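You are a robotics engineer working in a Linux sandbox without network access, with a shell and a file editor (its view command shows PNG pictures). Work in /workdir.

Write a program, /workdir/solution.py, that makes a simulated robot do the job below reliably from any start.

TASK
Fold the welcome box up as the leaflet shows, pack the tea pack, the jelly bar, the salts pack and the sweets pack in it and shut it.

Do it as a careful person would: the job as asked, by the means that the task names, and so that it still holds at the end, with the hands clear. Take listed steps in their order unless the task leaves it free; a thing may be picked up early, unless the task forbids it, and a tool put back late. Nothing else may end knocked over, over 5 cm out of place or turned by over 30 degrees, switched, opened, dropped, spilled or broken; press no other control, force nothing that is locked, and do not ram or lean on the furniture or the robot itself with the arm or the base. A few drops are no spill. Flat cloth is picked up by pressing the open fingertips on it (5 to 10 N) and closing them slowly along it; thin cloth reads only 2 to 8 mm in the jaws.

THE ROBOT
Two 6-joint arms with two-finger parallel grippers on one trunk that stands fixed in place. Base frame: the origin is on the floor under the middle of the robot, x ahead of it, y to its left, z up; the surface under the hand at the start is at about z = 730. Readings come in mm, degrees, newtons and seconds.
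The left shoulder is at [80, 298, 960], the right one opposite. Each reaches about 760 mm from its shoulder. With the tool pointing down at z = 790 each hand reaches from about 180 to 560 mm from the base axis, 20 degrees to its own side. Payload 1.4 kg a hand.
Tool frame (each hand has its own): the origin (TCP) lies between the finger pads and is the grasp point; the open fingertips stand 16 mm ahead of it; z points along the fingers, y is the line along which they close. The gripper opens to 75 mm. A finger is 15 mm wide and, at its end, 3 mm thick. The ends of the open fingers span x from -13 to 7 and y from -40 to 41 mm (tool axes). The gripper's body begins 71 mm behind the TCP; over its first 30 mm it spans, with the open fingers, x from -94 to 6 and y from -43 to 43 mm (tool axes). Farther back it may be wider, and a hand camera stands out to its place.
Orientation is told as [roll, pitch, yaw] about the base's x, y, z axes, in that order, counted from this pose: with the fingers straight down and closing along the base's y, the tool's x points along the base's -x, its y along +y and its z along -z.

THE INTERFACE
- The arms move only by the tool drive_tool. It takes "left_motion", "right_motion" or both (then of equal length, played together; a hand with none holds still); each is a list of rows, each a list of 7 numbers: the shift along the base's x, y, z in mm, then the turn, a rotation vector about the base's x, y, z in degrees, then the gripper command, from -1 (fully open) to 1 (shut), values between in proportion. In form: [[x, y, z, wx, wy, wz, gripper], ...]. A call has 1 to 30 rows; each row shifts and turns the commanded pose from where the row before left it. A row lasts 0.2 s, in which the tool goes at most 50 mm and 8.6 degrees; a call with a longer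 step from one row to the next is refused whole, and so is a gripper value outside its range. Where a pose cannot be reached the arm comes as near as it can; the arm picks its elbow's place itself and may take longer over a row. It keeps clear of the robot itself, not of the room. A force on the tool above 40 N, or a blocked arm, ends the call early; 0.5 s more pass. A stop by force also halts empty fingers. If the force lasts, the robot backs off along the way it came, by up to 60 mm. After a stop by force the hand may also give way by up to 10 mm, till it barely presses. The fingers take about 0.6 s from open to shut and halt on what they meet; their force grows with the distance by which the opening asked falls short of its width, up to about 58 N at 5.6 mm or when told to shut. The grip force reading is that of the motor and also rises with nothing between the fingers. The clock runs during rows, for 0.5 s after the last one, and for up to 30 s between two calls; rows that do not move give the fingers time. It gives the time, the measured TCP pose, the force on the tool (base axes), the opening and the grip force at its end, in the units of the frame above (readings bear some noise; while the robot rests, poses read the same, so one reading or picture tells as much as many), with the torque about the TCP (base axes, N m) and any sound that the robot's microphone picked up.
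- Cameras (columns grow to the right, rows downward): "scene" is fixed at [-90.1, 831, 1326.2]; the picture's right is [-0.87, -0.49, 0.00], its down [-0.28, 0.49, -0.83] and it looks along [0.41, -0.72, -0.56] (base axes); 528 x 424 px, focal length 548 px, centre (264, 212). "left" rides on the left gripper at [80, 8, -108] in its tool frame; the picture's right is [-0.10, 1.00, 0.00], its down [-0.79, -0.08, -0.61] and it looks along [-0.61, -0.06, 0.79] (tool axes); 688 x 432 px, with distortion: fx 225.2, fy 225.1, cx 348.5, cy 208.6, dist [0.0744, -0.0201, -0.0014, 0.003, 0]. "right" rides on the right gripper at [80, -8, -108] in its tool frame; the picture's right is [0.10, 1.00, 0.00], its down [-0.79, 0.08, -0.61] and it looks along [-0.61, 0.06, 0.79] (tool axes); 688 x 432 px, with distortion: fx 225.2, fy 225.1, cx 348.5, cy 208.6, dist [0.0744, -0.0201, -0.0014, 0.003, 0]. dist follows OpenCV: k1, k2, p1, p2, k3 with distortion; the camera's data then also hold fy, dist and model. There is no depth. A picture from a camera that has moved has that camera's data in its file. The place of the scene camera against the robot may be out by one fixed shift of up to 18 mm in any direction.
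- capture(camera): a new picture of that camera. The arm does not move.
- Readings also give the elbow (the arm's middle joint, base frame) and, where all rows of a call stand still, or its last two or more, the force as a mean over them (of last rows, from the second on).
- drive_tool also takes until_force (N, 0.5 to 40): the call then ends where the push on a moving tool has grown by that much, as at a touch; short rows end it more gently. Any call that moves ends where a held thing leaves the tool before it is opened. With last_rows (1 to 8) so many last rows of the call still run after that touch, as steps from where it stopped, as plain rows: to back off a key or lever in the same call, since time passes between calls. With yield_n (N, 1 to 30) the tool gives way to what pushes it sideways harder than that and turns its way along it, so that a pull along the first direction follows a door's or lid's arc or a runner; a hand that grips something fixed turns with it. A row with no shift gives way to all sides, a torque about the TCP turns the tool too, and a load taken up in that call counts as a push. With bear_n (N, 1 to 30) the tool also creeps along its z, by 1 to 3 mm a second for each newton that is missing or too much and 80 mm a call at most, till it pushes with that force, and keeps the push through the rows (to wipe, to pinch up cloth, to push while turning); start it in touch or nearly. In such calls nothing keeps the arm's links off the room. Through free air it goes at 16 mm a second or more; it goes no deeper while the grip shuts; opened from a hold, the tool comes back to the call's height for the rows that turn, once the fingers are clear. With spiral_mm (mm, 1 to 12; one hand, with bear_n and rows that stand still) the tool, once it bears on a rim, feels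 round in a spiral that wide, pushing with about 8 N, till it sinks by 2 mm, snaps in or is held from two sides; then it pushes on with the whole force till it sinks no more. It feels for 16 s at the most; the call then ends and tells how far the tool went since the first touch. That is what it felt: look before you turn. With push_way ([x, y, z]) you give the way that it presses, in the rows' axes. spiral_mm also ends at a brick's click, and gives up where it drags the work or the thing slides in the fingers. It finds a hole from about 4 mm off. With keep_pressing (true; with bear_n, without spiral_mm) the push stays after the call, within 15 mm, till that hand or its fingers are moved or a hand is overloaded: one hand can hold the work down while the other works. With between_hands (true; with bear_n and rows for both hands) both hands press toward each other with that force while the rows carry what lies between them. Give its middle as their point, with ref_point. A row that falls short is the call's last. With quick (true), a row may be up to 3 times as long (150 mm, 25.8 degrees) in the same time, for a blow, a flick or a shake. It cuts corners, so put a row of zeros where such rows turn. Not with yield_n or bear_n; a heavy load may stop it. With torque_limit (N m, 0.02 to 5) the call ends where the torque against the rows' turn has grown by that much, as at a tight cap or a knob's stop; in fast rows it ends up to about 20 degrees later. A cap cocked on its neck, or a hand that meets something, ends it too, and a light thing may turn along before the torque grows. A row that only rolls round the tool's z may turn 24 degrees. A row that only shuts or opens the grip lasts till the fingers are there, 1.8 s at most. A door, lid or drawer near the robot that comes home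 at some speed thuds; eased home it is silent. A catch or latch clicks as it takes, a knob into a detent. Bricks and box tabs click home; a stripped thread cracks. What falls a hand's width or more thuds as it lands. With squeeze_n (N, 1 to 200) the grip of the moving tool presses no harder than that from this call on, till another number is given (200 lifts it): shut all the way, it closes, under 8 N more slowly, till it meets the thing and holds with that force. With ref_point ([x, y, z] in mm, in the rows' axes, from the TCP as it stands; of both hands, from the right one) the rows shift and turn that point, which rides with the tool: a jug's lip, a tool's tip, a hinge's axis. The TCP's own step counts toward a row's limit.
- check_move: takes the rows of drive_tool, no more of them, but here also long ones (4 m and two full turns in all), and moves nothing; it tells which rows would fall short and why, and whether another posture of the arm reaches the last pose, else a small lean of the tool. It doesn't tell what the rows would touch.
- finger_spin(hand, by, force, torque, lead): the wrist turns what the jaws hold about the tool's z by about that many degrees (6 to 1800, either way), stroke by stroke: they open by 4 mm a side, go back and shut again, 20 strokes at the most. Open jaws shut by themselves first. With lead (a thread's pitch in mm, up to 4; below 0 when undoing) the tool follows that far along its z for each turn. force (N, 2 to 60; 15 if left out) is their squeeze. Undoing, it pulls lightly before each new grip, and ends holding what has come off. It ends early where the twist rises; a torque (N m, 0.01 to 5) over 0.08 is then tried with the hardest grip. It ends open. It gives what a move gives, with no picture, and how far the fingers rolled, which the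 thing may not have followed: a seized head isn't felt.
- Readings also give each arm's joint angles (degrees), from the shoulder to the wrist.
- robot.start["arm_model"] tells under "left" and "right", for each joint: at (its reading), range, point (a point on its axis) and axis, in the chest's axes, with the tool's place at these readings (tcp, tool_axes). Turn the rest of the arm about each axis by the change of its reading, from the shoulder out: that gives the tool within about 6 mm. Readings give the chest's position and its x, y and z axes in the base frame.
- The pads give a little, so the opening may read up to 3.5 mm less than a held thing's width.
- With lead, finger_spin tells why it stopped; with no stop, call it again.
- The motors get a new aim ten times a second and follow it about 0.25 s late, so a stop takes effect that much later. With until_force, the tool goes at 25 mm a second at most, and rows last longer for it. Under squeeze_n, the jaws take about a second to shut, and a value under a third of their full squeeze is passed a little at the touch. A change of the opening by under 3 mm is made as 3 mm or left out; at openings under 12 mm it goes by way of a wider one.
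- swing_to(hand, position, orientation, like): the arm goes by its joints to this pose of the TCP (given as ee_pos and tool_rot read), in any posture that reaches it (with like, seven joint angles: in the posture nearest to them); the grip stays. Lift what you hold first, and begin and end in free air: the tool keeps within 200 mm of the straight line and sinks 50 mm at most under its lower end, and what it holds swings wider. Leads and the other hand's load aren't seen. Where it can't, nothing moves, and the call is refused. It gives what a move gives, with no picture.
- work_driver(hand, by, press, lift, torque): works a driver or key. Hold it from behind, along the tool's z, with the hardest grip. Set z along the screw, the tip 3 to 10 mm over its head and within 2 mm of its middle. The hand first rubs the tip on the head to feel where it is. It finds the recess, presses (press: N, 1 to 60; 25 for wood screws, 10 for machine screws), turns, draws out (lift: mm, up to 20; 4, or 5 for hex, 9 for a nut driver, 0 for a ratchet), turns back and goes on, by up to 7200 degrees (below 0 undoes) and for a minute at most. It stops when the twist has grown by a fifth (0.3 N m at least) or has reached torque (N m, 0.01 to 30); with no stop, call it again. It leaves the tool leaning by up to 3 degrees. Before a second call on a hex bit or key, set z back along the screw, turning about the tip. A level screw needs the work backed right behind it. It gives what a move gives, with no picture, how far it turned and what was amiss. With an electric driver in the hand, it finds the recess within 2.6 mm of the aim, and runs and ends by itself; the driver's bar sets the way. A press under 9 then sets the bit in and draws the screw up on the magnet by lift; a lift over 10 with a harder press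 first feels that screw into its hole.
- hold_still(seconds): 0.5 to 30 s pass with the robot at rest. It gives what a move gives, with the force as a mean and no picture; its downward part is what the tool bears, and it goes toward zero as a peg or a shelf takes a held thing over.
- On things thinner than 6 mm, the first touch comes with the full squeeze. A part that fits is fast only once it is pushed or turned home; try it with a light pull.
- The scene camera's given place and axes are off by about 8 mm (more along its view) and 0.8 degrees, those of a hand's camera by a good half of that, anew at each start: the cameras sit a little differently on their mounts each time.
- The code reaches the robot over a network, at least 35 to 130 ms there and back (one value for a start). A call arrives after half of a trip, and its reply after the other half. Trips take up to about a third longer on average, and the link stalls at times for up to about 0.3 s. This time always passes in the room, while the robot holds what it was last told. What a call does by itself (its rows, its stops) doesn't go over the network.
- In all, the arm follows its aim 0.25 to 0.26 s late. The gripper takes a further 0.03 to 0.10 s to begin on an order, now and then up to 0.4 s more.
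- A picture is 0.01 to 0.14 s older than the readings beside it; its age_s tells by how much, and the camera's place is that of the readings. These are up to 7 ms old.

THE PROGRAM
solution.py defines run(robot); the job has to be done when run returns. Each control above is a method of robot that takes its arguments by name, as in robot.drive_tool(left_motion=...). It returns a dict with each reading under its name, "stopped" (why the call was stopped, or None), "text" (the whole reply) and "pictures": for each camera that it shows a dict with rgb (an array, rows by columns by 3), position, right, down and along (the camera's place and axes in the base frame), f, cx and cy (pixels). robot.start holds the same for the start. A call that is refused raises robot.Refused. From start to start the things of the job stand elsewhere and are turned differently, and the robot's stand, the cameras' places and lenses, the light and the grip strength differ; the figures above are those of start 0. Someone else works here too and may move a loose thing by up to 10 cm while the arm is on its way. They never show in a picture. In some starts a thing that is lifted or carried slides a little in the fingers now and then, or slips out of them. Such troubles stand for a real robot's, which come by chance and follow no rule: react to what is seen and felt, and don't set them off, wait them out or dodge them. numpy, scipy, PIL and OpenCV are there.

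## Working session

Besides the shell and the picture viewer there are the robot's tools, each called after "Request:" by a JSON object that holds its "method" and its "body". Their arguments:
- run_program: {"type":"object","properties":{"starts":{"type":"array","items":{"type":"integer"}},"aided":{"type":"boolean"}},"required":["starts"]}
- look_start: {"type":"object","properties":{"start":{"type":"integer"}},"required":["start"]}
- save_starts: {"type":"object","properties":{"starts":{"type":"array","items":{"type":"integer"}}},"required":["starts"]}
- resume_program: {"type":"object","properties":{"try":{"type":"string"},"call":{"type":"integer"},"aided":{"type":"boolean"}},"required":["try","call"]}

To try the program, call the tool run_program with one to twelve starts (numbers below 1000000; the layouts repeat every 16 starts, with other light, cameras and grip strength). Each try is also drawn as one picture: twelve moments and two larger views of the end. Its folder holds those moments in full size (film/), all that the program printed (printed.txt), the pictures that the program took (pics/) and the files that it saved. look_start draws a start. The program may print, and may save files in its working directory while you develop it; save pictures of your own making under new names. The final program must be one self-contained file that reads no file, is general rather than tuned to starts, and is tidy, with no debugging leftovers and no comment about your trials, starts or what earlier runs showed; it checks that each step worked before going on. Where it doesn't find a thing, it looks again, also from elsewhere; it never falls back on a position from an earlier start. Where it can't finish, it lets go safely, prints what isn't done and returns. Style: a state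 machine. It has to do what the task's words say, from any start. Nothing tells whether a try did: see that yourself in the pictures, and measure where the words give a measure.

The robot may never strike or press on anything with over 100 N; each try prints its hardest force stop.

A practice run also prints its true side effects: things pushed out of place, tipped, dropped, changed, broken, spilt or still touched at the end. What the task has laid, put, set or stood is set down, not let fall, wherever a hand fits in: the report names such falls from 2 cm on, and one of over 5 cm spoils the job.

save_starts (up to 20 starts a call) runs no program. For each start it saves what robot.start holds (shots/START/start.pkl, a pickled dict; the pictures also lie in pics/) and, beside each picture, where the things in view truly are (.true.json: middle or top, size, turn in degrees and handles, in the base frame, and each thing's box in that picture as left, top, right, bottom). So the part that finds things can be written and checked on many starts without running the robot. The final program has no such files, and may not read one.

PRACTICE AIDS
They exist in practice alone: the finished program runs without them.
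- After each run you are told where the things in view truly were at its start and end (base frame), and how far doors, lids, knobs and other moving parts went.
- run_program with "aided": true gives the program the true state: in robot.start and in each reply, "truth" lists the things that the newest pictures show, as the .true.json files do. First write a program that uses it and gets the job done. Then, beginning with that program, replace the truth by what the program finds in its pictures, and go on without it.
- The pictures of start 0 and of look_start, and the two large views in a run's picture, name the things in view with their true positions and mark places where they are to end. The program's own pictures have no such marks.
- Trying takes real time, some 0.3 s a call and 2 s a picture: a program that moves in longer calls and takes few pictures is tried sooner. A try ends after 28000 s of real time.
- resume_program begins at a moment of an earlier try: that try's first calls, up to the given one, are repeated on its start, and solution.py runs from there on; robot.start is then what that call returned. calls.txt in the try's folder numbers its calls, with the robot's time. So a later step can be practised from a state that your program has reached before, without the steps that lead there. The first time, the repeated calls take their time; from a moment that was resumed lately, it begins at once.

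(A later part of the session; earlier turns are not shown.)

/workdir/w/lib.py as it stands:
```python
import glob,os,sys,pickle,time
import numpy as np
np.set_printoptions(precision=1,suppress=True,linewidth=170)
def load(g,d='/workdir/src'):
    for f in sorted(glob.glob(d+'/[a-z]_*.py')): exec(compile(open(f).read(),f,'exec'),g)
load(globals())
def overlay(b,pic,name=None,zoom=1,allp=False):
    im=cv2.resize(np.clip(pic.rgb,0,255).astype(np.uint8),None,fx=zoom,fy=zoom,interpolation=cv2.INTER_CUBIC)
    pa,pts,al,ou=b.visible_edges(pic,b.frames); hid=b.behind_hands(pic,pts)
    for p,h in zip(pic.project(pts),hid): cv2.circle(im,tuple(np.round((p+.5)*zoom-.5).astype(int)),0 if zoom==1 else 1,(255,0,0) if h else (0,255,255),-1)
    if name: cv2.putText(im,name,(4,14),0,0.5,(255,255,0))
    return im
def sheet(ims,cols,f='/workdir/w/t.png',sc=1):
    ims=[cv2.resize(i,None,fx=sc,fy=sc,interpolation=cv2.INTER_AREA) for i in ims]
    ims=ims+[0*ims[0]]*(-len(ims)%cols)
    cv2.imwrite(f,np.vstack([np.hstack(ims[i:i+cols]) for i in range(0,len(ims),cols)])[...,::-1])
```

```bash
cd /workdir; cat w/aid.py; sed -n 1,200p w/steps.py | cut -c1-220 | head -120; cat w/o.sh; cat solution.py
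```

```text
"""dev wrapper: logging, truth, checkpoints"""
import sys; sys.path.insert(0,'/workdir/w')
from lib import *
import builtins,re,traceback
def short(n):
    w=n.replace('welcome box ','').split(); return ''.join(x[0] for x in w).upper() if len(w)>1 or w[0]!='lid' else 'LID'
class Spy:
    def __init__(s,robot):
        s.r=robot; s.start=robot.start; s.Refused=robot.Refused; s.n=0; s.T={}; s.now=[]; s.t=0; s.note(robot.start)
    def note(s,r):
        s.t=r.get('time_s',s.t)
        if r.get('truth'):
            s.now=r['truth']
            for t in r['truth']: s.T[t['name']]=t
    def __getattr__(s,k):
        f=getattr(s.r,k)
        def g(**kw):
            r=f(**kw); s.n+=1; s.note(r); s.last=r; return r
        return g
    def ang(s):
        b=s.T.get('welcome box')
        if not b: return ''
        return f"B{fm(np.array(b['centre'])-(0,0,731))}{b['yaw']+90:.0f}"+(f"/{b['tilt']}" if b['tilt'] else '')+' '+' '.join(f"{short(t['name'])}={t['now']:.0f}" for t in s.now if 'now' in t and abs(t['now'])>0.5)
def cname(n):
    return {'front':'FW','back':'BW','lid':'LID','tuck':'TF'}[n] if isinstance(n,str) else 'LR'[n[1]<0]+{'front ear':'FE','back ear':'BE','wing':'LW','outer':'OW','top':'WT','inner':'IW'}[n[0]]
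_drive,_look,_picture=Hands.drive,Hands.look,Hands.picture
VERB=[1]; STRICT=[1]
def fm(v): return '('+' '.join(f'{round(x)}' for x in v)+')'
_regain=Hands.regain
def regain(s,side):
    r=s.reply
    if 'regained' not in r: print(' !! ',r['stopped'] or '',' '.join(l[l.find('row'):][:110] for l in r['text'].split('\n') if 'out of reach' in l),'off',[round(np.linalg.norm(a.told[0]-a.pose[0])) for a in s.arms.values()])
    if STRICT[0]:
        print('  at stop',[(fm(s.local(h,s.here(h,s.goal[h].anchor).point)),fm(s.arms[h].force)) for h in SIDES],s.robot.ang())
        s.note(s.robot.hold_still(seconds=1)); print('  after',[fm(s.arms[h].force) for h in SIDES]); raise Trouble('stop')
    _regain(s,side); s.reply['regained']=1
Hands.regain=regain
def drive(s,rows,opt):
    ok=_drive(s,rows,opt); r=s.reply
    snd=[l for l in r['text'].split('\n') if 'sound' in l or 'heard' in l]
    if s.let_slip: print(' ! slip',s.let_slip[:18])
    if VERB[0] or not ok or snd:
        print(s.robot.n,' | '.join(f"{NAME[h][0]}{fm(s.local(h,s.here(h,s.goal[h].anchor).point))} e{fm(s.miss(h))} F{fm(s.arms[h].force)}"+(f" w{s.arms[h].width:.1f}" if 0.5<s.arms[h].width<74 else '') for h in rows),*[f'[{NAME[h][0]}F{fm(s.arms[h].force)}]' for h in SIDES if h not in rows and np.abs(s.arms[h].force).max()>4],s.robot.ang(),*snd)
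    return ok
def picture(s,side):
    p=_picture(s,side); n=s.robot.n
    pickle.dump(dict(side=side,state=dump(s),truth=s.robot.now,data={k:v for k,v in s.robot.last['pictures'][NAME[side]].items()}),open(f'p{n:03d}.pkl','wb'))
    return p
def look(s,side):
    p0=s.here(side).point; p=_look(s,side); b=s.belief
    cv2.imwrite(f'o{s.robot.n:03d}.jpg',overlay(b,p,f'{s.robot.n} {NAME[side]}')[...,::-1])
    if VERB[0]: print(s.robot.n,' look',NAME[side][0],f'{p.agree}/{p.total}','d',fm(s.here(side).point-p0),'P',fm(b.place),' '.join(f'{cname(n)}~{b.angle(n):.0f}' for n in CREASES if abs(b.angle(n))>1.5),'|',s.robot.ang())
    return p
Hands.drive,Hands.look,Hands.picture=drive,look,picture
def dump(s):
    return pickle.dumps({k:v for k,v in s.__dict__.items() if k!='robot'})
def undump(cls,robot,blob):
    s=cls.__new__(cls); s.__dict__.update(pickle.loads(blob)); s.robot=robot; return s
def mark(s,name):
    pickle.dump(dict(state=dump(s),n=s.robot.n,t=s.robot.t,T=s.robot.T),open(f'mark_{name}.pkl','wb')); print('MARK',name,'call',s.robot.n,'t',s.robot.t)
def resume(cls,robot,run,name):
    m=pickle.load(open(glob.glob(f'/workdir/runs/{run}*/mark_{name}.pkl')[0],'rb')); robot.n=m['n']; robot.T={**m['T'],**robot.T}
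    print('resumed',run,name,m['t'],robot.t); return undump(cls,robot,m['state'])
def truth_angles(s,spread=1):
    k={cname(n):n for n in CREASES}
    for t in s.robot.now:
        if 'now' in t: s.belief.expect(k[short(t['name'])],t['now'],spread)
def truth_place(s,shift=6,twist=2):
    b=s.robot.T['welcome box']; s.belief.expect_place(*b['centre'][:2],b['yaw']+90,shift,twist)
def main(f):
    def run(robot):
        o=open('out.txt','w',buffering=1); p=builtins.print
        builtins.print=lambda *a,**k: p(*a,**{**k,'file':o})
        try: f(Spy(robot),int(re.findall(r'start(\d+)',os.getcwd())[-1]))
        except Trouble as e: print('Trouble',e,[f'{f.name}:{f.lineno}' for f in traceback.extract_tb(e.__traceback__)][1:-3])
        except Exception: print(traceback.format_exc())
        builtins.print=p
    return run
def calib(H):
    v=VERB[0]; VERB[0]=0; truth_place(H,10,3)
    for P,R in(((0,130,150),attitude(0,0)),((0,100,70),attitude(-90,0,0,15)),((0,95,50),attitude(0,25,0,20))):
        H.move({s:H.at(s,P,R,75) for s in SIDES})
        for s in SIDES: H.look(s)
    VERB[0]=v
def T(H,*names):
    d={short(t['name']):t['now'] for t in H.robot.now if 'now' in t}; return [d.get(n) for n in names]

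def hold(H,o,p,R,F=22,f=(0,0)):
    H.move({o:[H.at(o,(*p,15),R,0),H.at(o,(*p,0),R,0)]}); H.move({o:H.at(o,(*p,1.6),R,0,push=(*f,-F))},speed=100)
    print('  off',round(np.linalg.norm(H.arms[o].told[0]-H.arms[o].pose[0])))
def unhold(H,o,z=40):
    g=H.goal[o]; H.move({o:[g.shifted(),g.shifted((0,0,z))]},speed=100)
def tlook(H,s): truth_angles(H); H.look(s)
def both(f): return {s:f(s) for s in SIDES}
def resume_pic(robot,run,n):
    m=pickle.load(open(glob.glob(f'/workdir/runs/{run}*/p{n:03d}.pkl')[0],'rb')); robot.n=n
    robot.T={**{t['name']:t for t in m['truth']},**robot.T}; return undump(Hands,robot,m['state'])
from aid import *
REST=attitude(0,15,0,10)
def pos(H,s): return H.local(s,H.here(s,H.goal[s].anchor).point)
def holder(H,o,p,R,F=20,f=(0,0),look=True):
    H.move({o:H.at(o,(*p,80),R,0)})
    if look: tlook(H,o)
    H.move({o:[H.at(o,(*p,15),R,0),H.at(o,(*p,0),R,0),H.at(o,(*p,1.6),R,0,push=(*f,-F))]},speed=110)
def pry(H,s,name,p,front,C,L,zs,lam2=14,w=60):
    p=vec(*p,0); d=X if front else -Y; fg=-1 if front else 1
    def att(y,pt,lam): return attitude(-90-y,pt,-lam,0) if front else attitude(y,pt,0,lam)
    R=att(-8,-3,5); A=lambda q,f=(0,0,0): H.at(s,q,R,w,fg,push=f)
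    H.move({s:A(p-d*10+25*Z)}); tlook(H,s); o=f'pry {name} C{C}'
    H.move({s:[A(p-d*10+Z),A(p-d*10+Z,-2*Z),A(p-2*d+Z,-2*Z),A(p-2*d+Z,(C+.5)*d-2*Z)]},speed=60); z0=pos(H,s)[2]; o+=f' e{fm(pos(H,s)-p)}'
    gs=[]
    for y,pt,lam in((-8,12,5),(-8,25,5),(3,25,lam2)): R=att(y,pt,lam); gs.append(A(p,(C+.5)*d-1.5*Z))
    H.move({s:gs},speed=80); o+=f' roll{T(H,name)}'
    for z in zs:
        H.move({s:[A(p+z*Z+d*z*z/2/L,C*d)]},speed=60)
        o+=f' | {(pos(H,s)-p)@d:.0f} z{pos(H,s)[2]-z0:.1f} a{T(H,*([name] if name[1:]!="IW" else [name[0]+x for x in("OW","WT","IW")]))}'
    H.move({s:[A(p+z*Z+d*z*z/2/L),A(p-d*14+z*Z)]},speed=150); print(o,'->',H.robot.ang())
def press(H,s,direction,tol=1.0,n=4):
    """carry on until the anchor has got to its goal along direction"""
    goal=H.goal[s]; d=H.at(s,Z,np.eye(3),0,push=direction).push; extra=0
    for _ in range(n):
        m=-H.miss(s)@d
        if m<tol: break
        extra+=m; H.move({s:goal.shifted(extra*d,push=goal.push)},speed=60); H.goal[s]=goal
    return extra
def shift_pack(H,s,name,to):
    t=H.robot.T[name]; y=wrap(t['yaw']+s*30,180)-s*30; R=attitude(y); c=vec(*t['centre'][:2],t['centre'][2]-8.5); A=vec(0,0,16); to=vec(*to,730)
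    H.move({s:[Goal(c+90*Z,R,70,A),Goal(c+30*Z,R,70,A)]}); H.settle(s)
    H.move({s:[Goal(c+3*Z,R,70,A),Goal(c+3*Z,R,t['size'][1]-4,A)]},rest=2); print(name,H.arms[s].width)
    w=t['size'][1]-4
    H.move({s:[Goal(c+25*Z,R,w,A),Goal(to+25*Z,R,w,A),Goal(to+3*Z,R,w,A),Goal(to+3*Z,R,60,A),Goal(to+90*Z,R,60,A)]})
def drag(H,x,y,yaw,F=4,spot=(-10,110)):
    R=attitude(0,5,0,8); b=H.belief
    H.move({s:[H.at(s,(*spot,80),R,0),H.at(s,(*spot,0),R,0),H.at(s,(*spot,1),R,0,push=-F*Z)] for s in SIDES})
    p0=b.place.copy(); d=vec(x,y,p0[2],yaw)-p0; paths={s:[] for s in SIDES}
    for k in (.33,.66,1):
        b.place[:]=p0+k*d
        for s in SIDES: paths[s].append(H.at(s,(*spot,1),R,0,push=-F*Z))
    H.move(paths,speed=80,rest=1)
    e=np.mean([H.miss(s) for s in SIDES],axis=0); b.place[:2]+=e[:2]; b.loosen(6,3)
    H.move({s:[H.at(s,(*spot,1),R,0),H.at(s,(*spot,110),R,60)] for s in SIDES})
    for s in SIDES: tlook(H,s)
def back_lift(H,s):
    R=attitude(0,15,0,55); A=lambda q,f=(0,0,0): H.at(s,q,R,60,1,push=f)
    H.move({s:[A((175,148,25)),A((175,148,0)),A((175,148,0),-Z)]})
    H.move({s:A((175,115,0),-Z-Y)},speed=60)
    H.move({s:A((175,88,4),-2*Y)},speed=60)
    H.move({s:A((175,68,12),-2*Y+Z)},speed=60)
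    H.move({s:[A((56+119*cosd(a),68,119*sind(a)),1.2*Z-Y) for a in(20,40)]},speed=80)
    H.move({s:[A((165,75,45)),A((175,160,45))]})
def back_sweep(H,s,a0,a1,r=119):
    def A(a,y=68,f=0): 
        t=vec(-sind(a),0,cosd(a)); return H.at(s,vec(56+r*cosd(a),y,r*sind(a)),attitude(0,np.interp(a,[10,70],[15,0]),0,55),0,push=f*t)
    H.move({s:[A(a0,160),A(a0)]})
    H.move({s:[A(a,f=.6) for a in np.linspace(a0,a1,int((a1-a0)/15)+2)[1:]]},speed=120)
    e=press(H,s,vec(-sind(a1),0,cosd(a1))); pk=T(H,'BW','LID')
    H.move({s:[A(a1-35),A(a1-35,170)]}); print('back sweep',a1,'extra',round(e),'peak',pk,'rest',T(H,'BW','LID'))
BACK=vec(-8.5,0,14.5)
def edge_h(H,name):
    if name[1:]=='IW':
        a=T(H,*[name[0]+x for x in("OW","WT","IW")])
        return np.nan if None in a else 57*sind(a[0])+5*sind(a[0]+a[1])+54*sind(sum(a))
    a=T(H,name)[0]
    return np.nan if a is None else {'FW':57,'RLW':48,'LLW':48}.get(name,50)*sind(a)
def trial(H,s,name,p,front,stages,w=60):
    """stages: list of lists of keyframes (anchor,along,inward,z,yaw,pitch,lam,C,D)"""
    p=vec(*p,0); d=X if front else -Y; t=-Y if front else X; fg=-1 if front else 1
    def G(an,al,inw,z,y,pt,lam,C=0,D=0):
        R=attitude(-90+y*-1,pt,-lam,0) if front else attitude(y,pt,0,lam)
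        return H.at(s,p+t*(al+(15 if an is BACK else 0))+d*inw+z*Z,R,w,fg,push=C*d-D*Z,anchor=an)
    k=stages[0][0]; H.move({s:[G(k[0],0,-10,12,*k[4:7])]})
    out=[]
    for i,st in enumerate(stages):
        gs=[G(*k) for k in st]
        if i==0: gs=[G(k[0],0,-10,0,*k[4:7]),G(k[0],0,-10,0,*k[4:7],0,2),G(k[0],0,-2,0,*k[4:7],0,2)]+gs
        H.move({s:gs},speed=60); out.append(edge_h(H,name))
    k=st[-1]; H.move({s:[G(*k[:7]),G(k[0],0,-12,6,*k[4:7])]},speed=150)
    return out
def catch(H,s,name,p,front,C,w=60):
    """V2: ends with the flap's edge on the finger's face, tip on the table; returns the goal maker"""
    p=vec(*p,0); d=X if front else -Y; t=-Y if front else X; fg=-1 if front else 1
    def G(an,inw,z,y,pt,lam,C=0,D=0,w=w):
        R=attitude(-90-y,pt,-lam,0) if front else attitude(y,pt,0,lam)
        return H.at(s,p+t*(15 if an is BACK else 0)+d*inw+z*Z,R,w,fg,push=C*d-D*Z,anchor=an)
    H.move({s:G(BACK,-10,30,-10,-6,5)}); tlook(H,s)
    H.move({s:[G(BACK,-10,0,-10,-6,5),G(BACK,-10,0,-10,-6,5,0,2),G(BACK,-2,0,-10,-6,5,0,2),G(BACK,0,0,-10,-6,5,C,2),G(BACK,0,3,-10,-6,5,C),G(BACK,0,8,-10,10,5,C),G(BACK,0,10,-10,25,5,C)]},speed=60); h=edge_h(H,name)
    H.move({s:[G(BACK,0,10,4,25,5,C),G(TIP,0,0,4,25,8,C,1.5)]},speed=60); print('catch',name,f'{h:.1f} {edge_h(H,name):.1f}')
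    return G
def back_lift(H,s):
    G=catch(H,s,'RBE',(72,140.5),0,5)
    H.move({s:[G(TIP,3,0,0,15,30,3,1.5),G(TIP,15,0,0,5,52,2,1.5),G(TIP,28,0,0,-3,52,1.5,1.5)]},speed=70)
    H.move({s:[G(TIP,30,3,0,-3,52,1,1,w) for w in(45,30,15,0)]},speed=25,rest=2)
    def A(a,w=0,back=0):
        Q=turn(-a*Y); R=Q@attitude(0,-3,0,52); return H.at(s,vec(56,0,.8)+Q@vec(16,107,9)-back*R[:,2],R,w,0 if w else 1)
    H.move({s:[A(a) for a in(0,13,26,40)]},speed=60)
    H.move({s:[A(40,20),A(30,20,50)]})
def front_lift(H,s):
    G=catch(H,s,'FW',(-112.7,76),1,5.5)
    H.move({s:[G(TIP,2,0,0,25,20,4,1)]},speed=70)
    H.move({s:[G(TIP,57-48*cosd(a),48*sind(a),0,25,20,3*sind(a+25),-1.5*cosd(a)) for a in(10,25,40,52)]},speed=60)
    H.move({s:[G(TIP,10,30,0,25,15),G(TIP,0,70,0,25,5)]})
def front_sweep(H,s,a0,a1,r=44,y=66):
    def A(a,f=0,up=0):
        t=vec(sind(a),0,cosd(a)); return H.at(s,vec(-56-r*cosd(a),y,r*sind(a)+up),attitude(-90,30,-np.interp(a,[20,100],[25,5])),0,push=f*t)
    H.move({s:[A(a0,0,60).shifted((-15,0,0)),A(a0).shifted((-15,0,0)),A(a0)]})
    H.move({s:[A(a,2) for a in np.linspace(a0,a1,int((a1-a0)/15)+2)[1:]]},speed=80)
    e=press(H,s,vec(sind(a1),0,cosd(a1))); pk=T(H,'FW')
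    H.move({s:[A(60),A(60,0,50)]}); print('front sweep',a1,'extra',round(e),'peak',pk,'rest',T(H,'FW'))
def drag(H,x,y,yaw,F=4,spot=(-10,110),R=attitude(0,5,0,8)):
    b=H.belief
    H.move({s:[H.at(s,(*spot,80),R,0),H.at(s,(*spot,0),R,0),H.at(s,(*spot,1),R,0,push=-F*Z)] for s in SIDES})
    p0=b.place.copy(); d=vec(x,y,p0[2],yaw)-p0; paths={s:[] for s in SIDES}; st={s:H.goal[s].point for s in SIDES}
    for k in (.33,.66,1):
        b.place[:]=p0+k*d
        for s in SIDES:
            g=H.at(s,(*spot,1),R,0,push=-F*Z); u=g.point-st[s]; g.push=g.push+.45*F*u/max(np.linalg.norm(u),5); paths[s].append(g)
    H.move(paths,speed=80,rest=1)
#!/bin/bash
# o.sh run [filter]
for f in /workdir/runs/$1*/out.txt; do echo "== $f"; sed -E 's/ [LR][A-Z][A-Z]=-?[12]\b//g; s/ \[[lr]F\([^]]*\]//' $f | grep -vE "${2:-^resumed}"; done; date +%H:%M
import sys; sys.path.insert(0,'/workdir/w')
from steps2 import *
@main
def run(robot,st):
    H=resume_pic(robot,'049_start13',161); VERB[0]=1
    clamp_down(H,LEFT,False); pull_back(H,RIGHT); push_front(H,RIGHT)
    H.move({RIGHT:H.at(RIGHT,(-20,190,115),attitude(-90,10),70)}); side_park(H,RIGHT); mark(H,'b'); tlook(H,RIGHT); roll_side(H,RIGHT,a0=32); mark(H,'s2')
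```

```bash
cd /workdir; cat src/b_carton.py src/c_vision.py
```

```text
# ----------------------------------------------------------------------------- the carton

CARD = 1.6
BASE_X, BASE_Y, WALL = 56.0, 93.0, 57.0


def both_halves(half):
    return half + [(x, -y) for x, y in reversed(half)]


def die_line():
    """name: (parent, point on its crease, direction away from the crease, outline), all as lying flat.

    The carton's frame lies in the middle of its base, x toward the lid and y to the left.
    """
    panels = {
        "base": (None, None, None, both_halves([(-56, 93), (56, 93)])),
        "front": ("base", (-56, 0), -X, both_halves([(-112.7, 11), (-112.7, 90.5), (-56, 90.5)])),
        "back": ("base", (56, 0), X, both_halves([(56, 90.5), (113, 90.5)])),
        "lid": ("back", (113, 0), X, both_halves([(113, 85), (222.6, 85)])),
        "tuck": ("lid", (222.6, 0), X, both_halves([(222.6, 80.3), (255, 80.3), (265, 77.6), (272.6, 70), (275.3, 60)])),
    }
    ear = [(58, 90.5), (61, 140.5), (95.7, 140.5), (109.7, 116), (111.7, 90.5)]
    for side in SIDES:
        for name, parent, crease, outline in (
            ("front ear", "front", 90.5, [(-x, y) for x, y in ear]),
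            ("back ear", "back", 90.5, ear),
            ("wing", "lid", 85, [(116, 85), (117, 92), (121, 100), (128, 109), (140, 119.5), (161, 132.8),
                                 (202.3, 132.8), (219, 85)]),
            ("outer", "base", 93, [(-56, 93), (-56, 150), (56, 150), (56, 93)]),
            ("top", ("outer", side), 150, [(-53, 150), (-53, 155), (53, 155), (53, 150)]),
            ("inner", ("top", side), 155, [(-53, 155), (-50, 209), (-18, 209), (18, 209), (50, 209), (53, 155)]),
        ):
            panels[name, side] = (parent, (0, side * crease), side * Y, [(x, side * y) for x, y in outline])
    return panels


PANELS = die_line()
CREASES = [name for name in PANELS if name != "base"]


def lineage(name):
    return [] if name == "base" else lineage(PANELS[name][0]) + [name]


def fold(place, angles):
    """Frame (axes, origin) of each panel, for a carton at place = (x, y, z, yaw)."""
    frames = {"base": (turn(place[3] * Z), place[:3])}
    for name, angle in zip(CREASES, angles):
        parent, point, away, _ = PANELS[name]
        axes, origin = frames[parent]
        point, bend = vec(*point, 0), turn(np.cross(away, Z) * angle)
        frames[name] = axes @ bend, origin + axes @ (point - bend @ point)
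    return frames


def crease_line(frames, name):
    _, point, away, _ = PANELS[name]
    axes, origin = frames[name]
    return axes @ np.cross(away, Z), origin + axes @ vec(*point, 0)


def edge_samples(step=4.0):
    """Points along all edges: their panel, place, outward direction, and whether the edge is a cut one."""
    rows = []
    for index, (name, (_, _, _, outline)) in enumerate(PANELS.items()):
        corners = np.array(outline, float)
        for a, b in zip(corners, np.roll(corners, -1, axis=0)):
            length = np.linalg.norm(b - a)
            along = (b - a) / length
            normal = vec(along[1], -along[0])
            normal *= np.sign(normal @ (a - corners.mean(axis=0)))
            for distance in np.arange(2.5, length - 2.4, step):
                point = a + along * distance
                if name == "front" and point[0] < -100 and abs(point[1]) < 13:
                    continue
                if name[0] == "inner" and abs(point[1]) > 208 and 16 < abs(point[0]) < 41:
                    continue
                rows.append((index, *point, *normal, 0))
    for x in (-37, -33, -29, -25, -21, 21, 25, 29, 33, 37):
        for side in SIDES:
            rows += [(0, x, side * 85, 0, side, 1), (0, x, side * 89.5, 0, -side, 1)]
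    rows = np.array(rows)
    flat = np.zeros(len(rows))
    return rows[:, 0].astype(int), np.c_[rows[:, 1:3], flat], np.c_[rows[:, 3:5], flat], rows[:, 5] > 0


EDGE_PANEL, EDGE_POINT, EDGE_NORMAL, EDGE_SLOT = edge_samples()
MOVED_BY = np.array([[crease in lineage(name) for crease in CREASES] for name in PANELS])


def first_hit(frames, eye, points, skip=None):
    """How far along the rays from eye to points the nearest panel lies (1 = at the point, inf = none)."""
    nearest = np.full(len(points), np.inf)
    for index, (name, (_, _, _, outline)) in enumerate(PANELS.items()):
        axes, origin = frames[name]
        start, rays = (eye - origin) @ axes, (points - eye) @ axes
        share = -start[2] / np.where(np.abs(rays[:, 2]) < 1e-9, 1e-9, rays[:, 2])
        spots = start[:2] + rays[:, :2] * share[:, None]
        corners = np.array(outline, float)
        sides = np.roll(corners, -1, axis=0) - corners
        offsets = spots[:, None] - corners
        sense = sides[:, 0] * offsets[..., 1] - sides[:, 1] * offsets[..., 0]
        inside = ((sense >= 0).all(axis=1) | (sense <= 0).all(axis=1)) & (share > 0)
        if skip is not None:
            inside &= skip != index
        nearest = np.where(inside, np.minimum(nearest, share), nearest)
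    return nearest


# ----------------------------------------------------------------------------- pictures

GREY, BROWN = vec(1.04, 1, 0.915), vec(1.13, 1, 0.75)


class Picture:
    """A picture with its lens and the place where its camera is believed to be."""

    def __init__(self, data, balance=None):
        self.raw = data["rgb"].astype(np.float32)
        self.rgb = self.raw * (first_balance(self.raw) if balance is None else balance).astype(np.float32)
        self.height, self.breadth = self.rgb.shape[:2]
        self.focus = vec(data["f"], data.get("fy", data["f"]))
        self.centre = vec(data["cx"], data["cy"])
        self.lens = np.array(data.get("dist", [0.0] * 5), float)
        axes = Rotation.from_matrix(np.array([data["right"], data["down"], data["along"]]).T).as_matrix()
        self.given = np.array(data["position"], float), axes
        self.eye, self.axes = self.given
        self.card = cardness(self.rgb)

    def project(self, points):
        local = (points - self.eye) @ self.axes
        depth = np.maximum(local[..., 2], 1e-3)
        x, y = local[..., 0] / depth, local[..., 1] / depth
        k1, k2, p1, p2, k3 = self.lens
        r2 = np.minimum(x * x + y * y, 4.0)
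        gain = 1 + r2 * (k1 + r2 * (k2 + r2 * k3))
        bent = x * gain + 2 * p1 * x * y + p2 * (r2 + 2 * x * x), y * gain + p1 * (r2 + 2 * y * y) + 2 * p2 * x * y
        return np.stack(bent, axis=-1) * self.focus + self.centre

    def rays(self, pixels):
        matrix = np.array([[self.focus[0], 0, self.centre[0]], [0, self.focus[1], self.centre[1]], [0, 0, 1]])
        flat = cv2.undistortPoints(np.asarray(pixels, np.float64).reshape(-1, 1, 2), matrix, self.lens)[:, 0]
        return np.c_[flat, np.ones(len(flat))] @ self.axes.T

    def shows(self, points, margin=4):
        pixels = self.project(points)
        inside = (pixels > margin) & (pixels < vec(self.breadth, self.height) - margin)
        return inside.all(axis=-1) & (((points - self.eye) @ self.axes)[..., 2] > 20)

    def slopes(self, points):
        """Pixels per mm of a shift of each point along x, y and z."""
        return np.stack([self.project(points + 0.5 * d) - self.project(points - 0.5 * d) for d in (X, Y, Z)], axis=-1)


def sample(image, pixels):
    return ndimage.map_coordinates(image, [pixels[..., 1], pixels[..., 0]], order=1, mode="nearest")


def ramp(value, low, high):
    return np.clip((value - low) / (high - low), 0, 1)


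def first_balance(rgb):
    """Channel gains that take out the colour cast, judged by the dim, nearly grey pixels."""
    top, bottom = rgb.max(axis=-1), rgb.min(axis=-1)
    grey = rgb[(top > 40) & (top < 110) & (bottom > 0.68 * top)]
    gains = GREY / grey.mean(axis=0) if len(grey) > 500 else np.ones(3)
    return gains / gains[1]


def cardness(rgb):
    """From 0 to 1: how much each pixel looks like brown card, in light or shade."""
    red, green, blue = np.moveaxis(cv2.GaussianBlur(rgb, (0, 0), 0.8), -1, 0)
    warm = (red - blue) / (red + 25)
    hue = (green - blue) / np.maximum(red - blue, 1)
    return ramp(warm, 0.14, 0.22) * ramp(warm, 0.66, 0.56) * ramp(hue, 0.3, 0.42) * ramp(hue, 1.0, 0.88)


# ----------------------------------------------------------------------------- what is believed

OFFSET, SAG, PLAY, MOUNT = slice(0, 6), slice(6, 12), slice(12, 18), slice(18, 24)
ARM_PART = {LEFT: slice(0, 24), RIGHT: slice(24, 48)}
PLACE, ANGLES = slice(48, 52), slice(52, 52 + len(CREASES))
PLAY_SPREAD = 0.4


class Belief:
    """Kalman filter over the errors of both arms and their cameras, the carton's place and its folds."""

    def __init__(self, arms, table):
        self.arms = arms
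        arm = [2.5] * 5 + [4.0] + [0.01, 0.2, 0.3, 0.6, 0.6, 0.3] + [PLAY_SPREAD] * 6 + [4.0] * 3 + [0.5] * 3
        self.cov = np.diag(np.r_[arm, arm, 30, 30, 2, 10, [0.1] * len(CREASES)] ** 2)
        self.state = np.zeros(len(self.cov))
        self.state[PLACE][2] = table + CARD / 2
        self.seen_at = {side: arms[side].joints for side in SIDES}

    # -- the carton

    @property
    def place(self):
        return self.state[PLACE]

    @property
    def frames(self):
        return fold(self.place, self.state[ANGLES])

    def angle(self, name):
        return self.state[ANGLES][CREASES.index(name)]

    def spread(self, name):
        index = ANGLES.start + CREASES.index(name)
        return np.sqrt(self.cov[index, index])

    def reset(self, index, value, spread):
        self.state[index] = value
        self.cov[index, :] = self.cov[:, index] = 0
        self.cov[index, index] = spread ** 2

    def expect(self, name, angle, spread):
        self.reset(ANGLES.start + CREASES.index(name), angle, spread)

    def expect_place(self, x, y, yaw, shift, twist):
        for index, value, spread in ((0, x, shift), (1, y, shift), (3, yaw, twist)):
            self.reset(PLACE.start + index, value, spread)

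    def loosen(self, shift, twist):
        for index, spread in ((0, shift), (1, shift), (3, twist)):
            self.cov[PLACE.start + index, PLACE.start + index] += spread ** 2

    # -- the arms

    def joint_error(self, side, joints):
        part = self.state[ARM_PART[side]]
        kept = np.exp(-np.abs(joints - self.seen_at[side]) / 8)
        return part[OFFSET] + part[SAG] * self.arms[side].sag_levers(joints) + part[PLAY] * kept

    def true_pose(self, side):
        arm = self.arms[side]
        return arm.chain(arm.joints + self.joint_error(side, arm.joints))[:2]

    def forget_play(self, side):
        """The play of a joint is a new one after it has moved."""
        joints = self.arms[side].joints
        kept = np.ones(len(self.state))
        kept[ARM_PART[side]][PLAY] = np.exp(-np.abs(joints - self.seen_at[side]) / 8) * 0.9
        self.state *= kept
        self.cov = self.cov * np.outer(kept, kept) + np.diag((1 - kept ** 2) * PLAY_SPREAD ** 2)
        self.seen_at[side] = joints

    def aim(self, side, picture):
        """Put the picture's camera where it truly is."""
        arm, mount = self.arms[side], self.state[ARM_PART[side]][MOUNT]
        (tcp, frame), (true_tcp, true_frame) = arm.chain(arm.joints)[:2], self.true_pose(side)
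        picture.eye = true_tcp + true_frame @ (frame.T @ (picture.given[0] - tcp) + mount[:3])
        picture.axes = true_frame @ turn(mount[3:]) @ frame.T @ picture.given[1]

    def camera_jacobian(self, side, picture, points, pulls, riding=False):
        """Change of pulls . point with the state, as the camera sees it; riding points move with the tool."""
        arm, jac = self.arms[side], np.zeros((len(points), len(self.state)))
        _, frame, axes, pivots = arm.chain(arm.joints + self.joint_error(side, arm.joints))
        part = jac[:, ARM_PART[side]]
        if not riding:
            swing = -np.radians(np.einsum("nji,ni->nj", np.cross(axes, points[:, None] - pivots), pulls))
            part[:, OFFSET] = part[:, PLAY] = swing
            part[:, SAG] = swing * arm.sag_levers(arm.joints)
        part[:, MOUNT] = -np.c_[pulls @ frame, np.radians(np.cross(points - picture.eye, pulls) @ frame)]
        return jac

    def carton_jacobian(self, frames, panels, points, pulls):
        jac = np.zeros((len(points), len(self.state)))
        jac[:, PLACE] = np.c_[pulls, np.radians(np.cross(points - self.place[:3], pulls)[:, 2])]
        for index, name in enumerate(CREASES):
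            axis, pivot = crease_line(frames, name)
            jac[:, ANGLES.start + index] = np.radians(np.cross(points - pivot, pulls) @ axis) * MOVED_BY[panels, index]
        return jac

    def correct(self, prior, jac, misses, weights):
        """One Gauss-Newton step; returns the covariance that goes with it."""
        cov = np.linalg.inv(np.linalg.inv(self.cov) + (jac.T * weights) @ jac)
        self.state = prior + cov @ (jac.T * weights) @ (misses + jac @ (self.state - prior))
        return (cov + cov.T) / 2

    # -- measuring

    def visible_edges(self, picture, frames):
        """The edge samples that show against something other than card."""
        axes = np.array([frame[0] for frame in frames.values()])[EDGE_PANEL]
        origins = np.array([frame[1] for frame in frames.values()])[EDGE_PANEL]
        points = np.einsum("nij,nj->ni", axes, EDGE_POINT) + origins
        normals = np.einsum("nij,nj->ni", axes, EDGE_NORMAL)
        along = np.cross(axes[:, :, 2], normals)
        outward = np.cross(along, points - picture.eye)
        outward *= (np.sign(np.sum(outward * normals, axis=1)) / np.linalg.norm(outward, axis=1))[:, None]
        points = points + axes[:, :, 2] * (np.sign(np.sum(outward * axes[:, :, 2], axis=1)) * CARD / 2)[:, None]
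        beside = np.minimum(*(first_hit(frames, picture.eye, points + d * outward, EDGE_PANEL) for d in (0.3, 2.5)))
        free = np.where(EDGE_SLOT, beside > 0.98, np.isinf(beside)) & picture.shows(points)
        return EDGE_PANEL[free], points[free], along[free], outward[free]

    def find_edges(self, picture, points, along, outward, reach):
        """Search across each edge for where the card ends."""
        pixels, slopes = picture.project(points), picture.slopes(points)
        tangent = np.einsum("nij,nj->ni", slopes, along)
        across = np.c_[-tangent[:, 1], tangent[:, 0]] / np.linalg.norm(tangent, axis=1)[:, None]
        pulls = np.einsum("ni,nij->nj", across, slopes)
        sense = np.sign(np.sum(pulls * outward, axis=1))[:, None]
        across, pulls = across * sense, pulls * sense
        reach = reach(pulls)[:, None]
        steps = np.arange(-np.ceil(reach.max()) - 3, np.ceil(reach.max()) + 3.01, 0.5)
        spots = pixels[:, None] + across[:, None] * steps[:, None]
        red, card, steps = sample(picture.rgb[..., 0], spots), sample(picture.card, spots), steps[6:-6]
        drop = np.abs(red[:, 4:-8] - red[:, 8:-4]) * (card[:, :-12] > 0.5) * (card[:, 12:] < 0.5)
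        drop *= np.abs(steps) <= reach
        best = np.argmax(drop * np.exp(-(steps / reach) ** 2), axis=1)
        peak = drop[np.arange(len(best)), best]
        near = np.maximum(drop - 0.6 * peak[:, None], 0) * (np.abs(steps - steps[best][:, None]) < 2.1)
        return (near @ steps) / (near.sum(axis=1) + 1e-9), peak > 10, pulls, reach[:, 0]

    def fit(self, side, picture):
        """Fit the carton's outline to the picture; returns how many edge points agree, and of how many."""
        self.forget_play(side)
        prior, cov, agree = self.state.copy(), self.cov, np.zeros(0, bool)
        for share in (2.5, 1.6, 0.9, 0.5, 0.25, 0.1, 0.0):
            self.aim(side, picture)
            frames = self.frames
            panels, points, along, outward = self.visible_edges(picture, frames)
            clear = ~self.behind_hands(picture, points)
            panels, points, along, outward = panels[clear], points[clear], along[clear], outward[clear]
            if len(points) < 10:
                break

            def jacobian(pulls):
                return (self.camera_jacobian(side, picture, points, pulls)
                        + self.carton_jacobian(frames, panels, points, pulls))

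            def reach(pulls):
                jac = jacobian(pulls)
                return np.clip(share * np.sqrt(np.sum(jac @ self.cov * jac, axis=1)), 2.5, 40)

            misses, found, pulls, reaches = self.find_edges(picture, points, along, outward, reach)
            jac, start = jacobian(pulls), self.state.copy()
            for _ in range(4):
                left = misses - jac @ (self.state - start)
                weights = found / (1 + (left / (reaches / 4)) ** 2) / 1.5 ** 2
                cov = self.correct(prior, jac, left, weights)
            agree = found & (np.abs(left) < 1.5)
        self.cov = cov
        self.aim(side, picture)
        return int(agree.sum()), len(agree)

    def behind_hands(self, picture, points):
        """Which points the fingers or the hands' bodies may hide."""
        hidden = np.zeros(len(points), bool)
        rays = points - picture.eye
        lengths = np.linalg.norm(rays, axis=1)
        for side in SIDES:
            tcp, frame = self.true_pose(side)
            half = self.arms[side].width / 2
            balls = [(-3 - 0.45 * d, s * (half + 2 + 0.16 * d), 15 - d, 5 + 0.33 * d)
                     for s in SIDES for d in (0, 5, 11, 18, 27, 38, 52, 68)]
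            balls += [(-35, y, -85, 48) for y in (-25, 25)] + [(-44, 0, z, 45) for z in (-130, -170, -210)]
            balls = np.array(balls + [(80, 0, -108, 35)] * int(np.linalg.norm(tcp - picture.eye) > 170))
            centres = tcp + balls[:, :3] @ frame.T - picture.eye
            depth = np.clip(rays @ centres.T / lengths[:, None], 0, lengths[:, None])
            gap = np.sum(centres ** 2, axis=1) - 2 * depth * (rays @ centres.T) / lengths[:, None] + depth ** 2
            hidden |= (gap < balls[:, 3] ** 2).any(axis=1)
        return hidden

    def fit_fingertips(self, side, picture):
        """Where the fingertips show against card, they tell how the camera sits on the hand."""
        tcp, frame = self.true_pose(side)
        for finger in SIDES:
            point = tcp + frame @ (SEEN_TIP + finger * (self.arms[side].width / 2 + 1.0) * Y)
            self.aim(side, picture)
            pixel, found = picture.project(point), find_fingertip(picture, picture.project(point))
            if found is not None:
                jac = self.camera_jacobian(side, picture, np.array([point] * 2), picture.slopes(point), riding=True)
                if (found - pixel) @ np.linalg.solve(jac @ self.cov @ jac.T + np.eye(2), found - pixel) < 12:
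                    self.cov = self.correct(self.state.copy(), jac, found - pixel, np.ones(2))


def find_fingertip(picture, pixel, size=24, zoom=4):
    """The top of the dark point that reaches into a window of card from below."""
    left, top = np.round(pixel).astype(int) - size
    window = np.s_[top:top + 2 * size, left:left + 2 * size]
    red = cv2.resize(picture.rgb[window][..., 0], None, fx=zoom, fy=zoom, interpolation=cv2.INTER_CUBIC)
    labels, _ = ndimage.label(red < (np.percentile(red, 3) + np.median(red)) / 2)
    bottom = labels[-1][labels[-1] > 0]
    if not len(bottom):
        return None
    rows, columns = np.nonzero(labels == np.bincount(bottom).argmax())
    found = (vec(columns[rows < rows.min() + 1.5 * zoom].mean(), rows.min()) + 0.5) / zoom - 0.5 + (left, top)
    around = found + 6 * np.array([(-1.2, 0.6), (-1, 0), (-0.7, -0.7), (0, -1), (0.7, -0.7), (1, 0), (1.2, 0.6)])
    return found if rows.min() > 2 * zoom and sample(picture.card, around).min() > 0.5 else None
```

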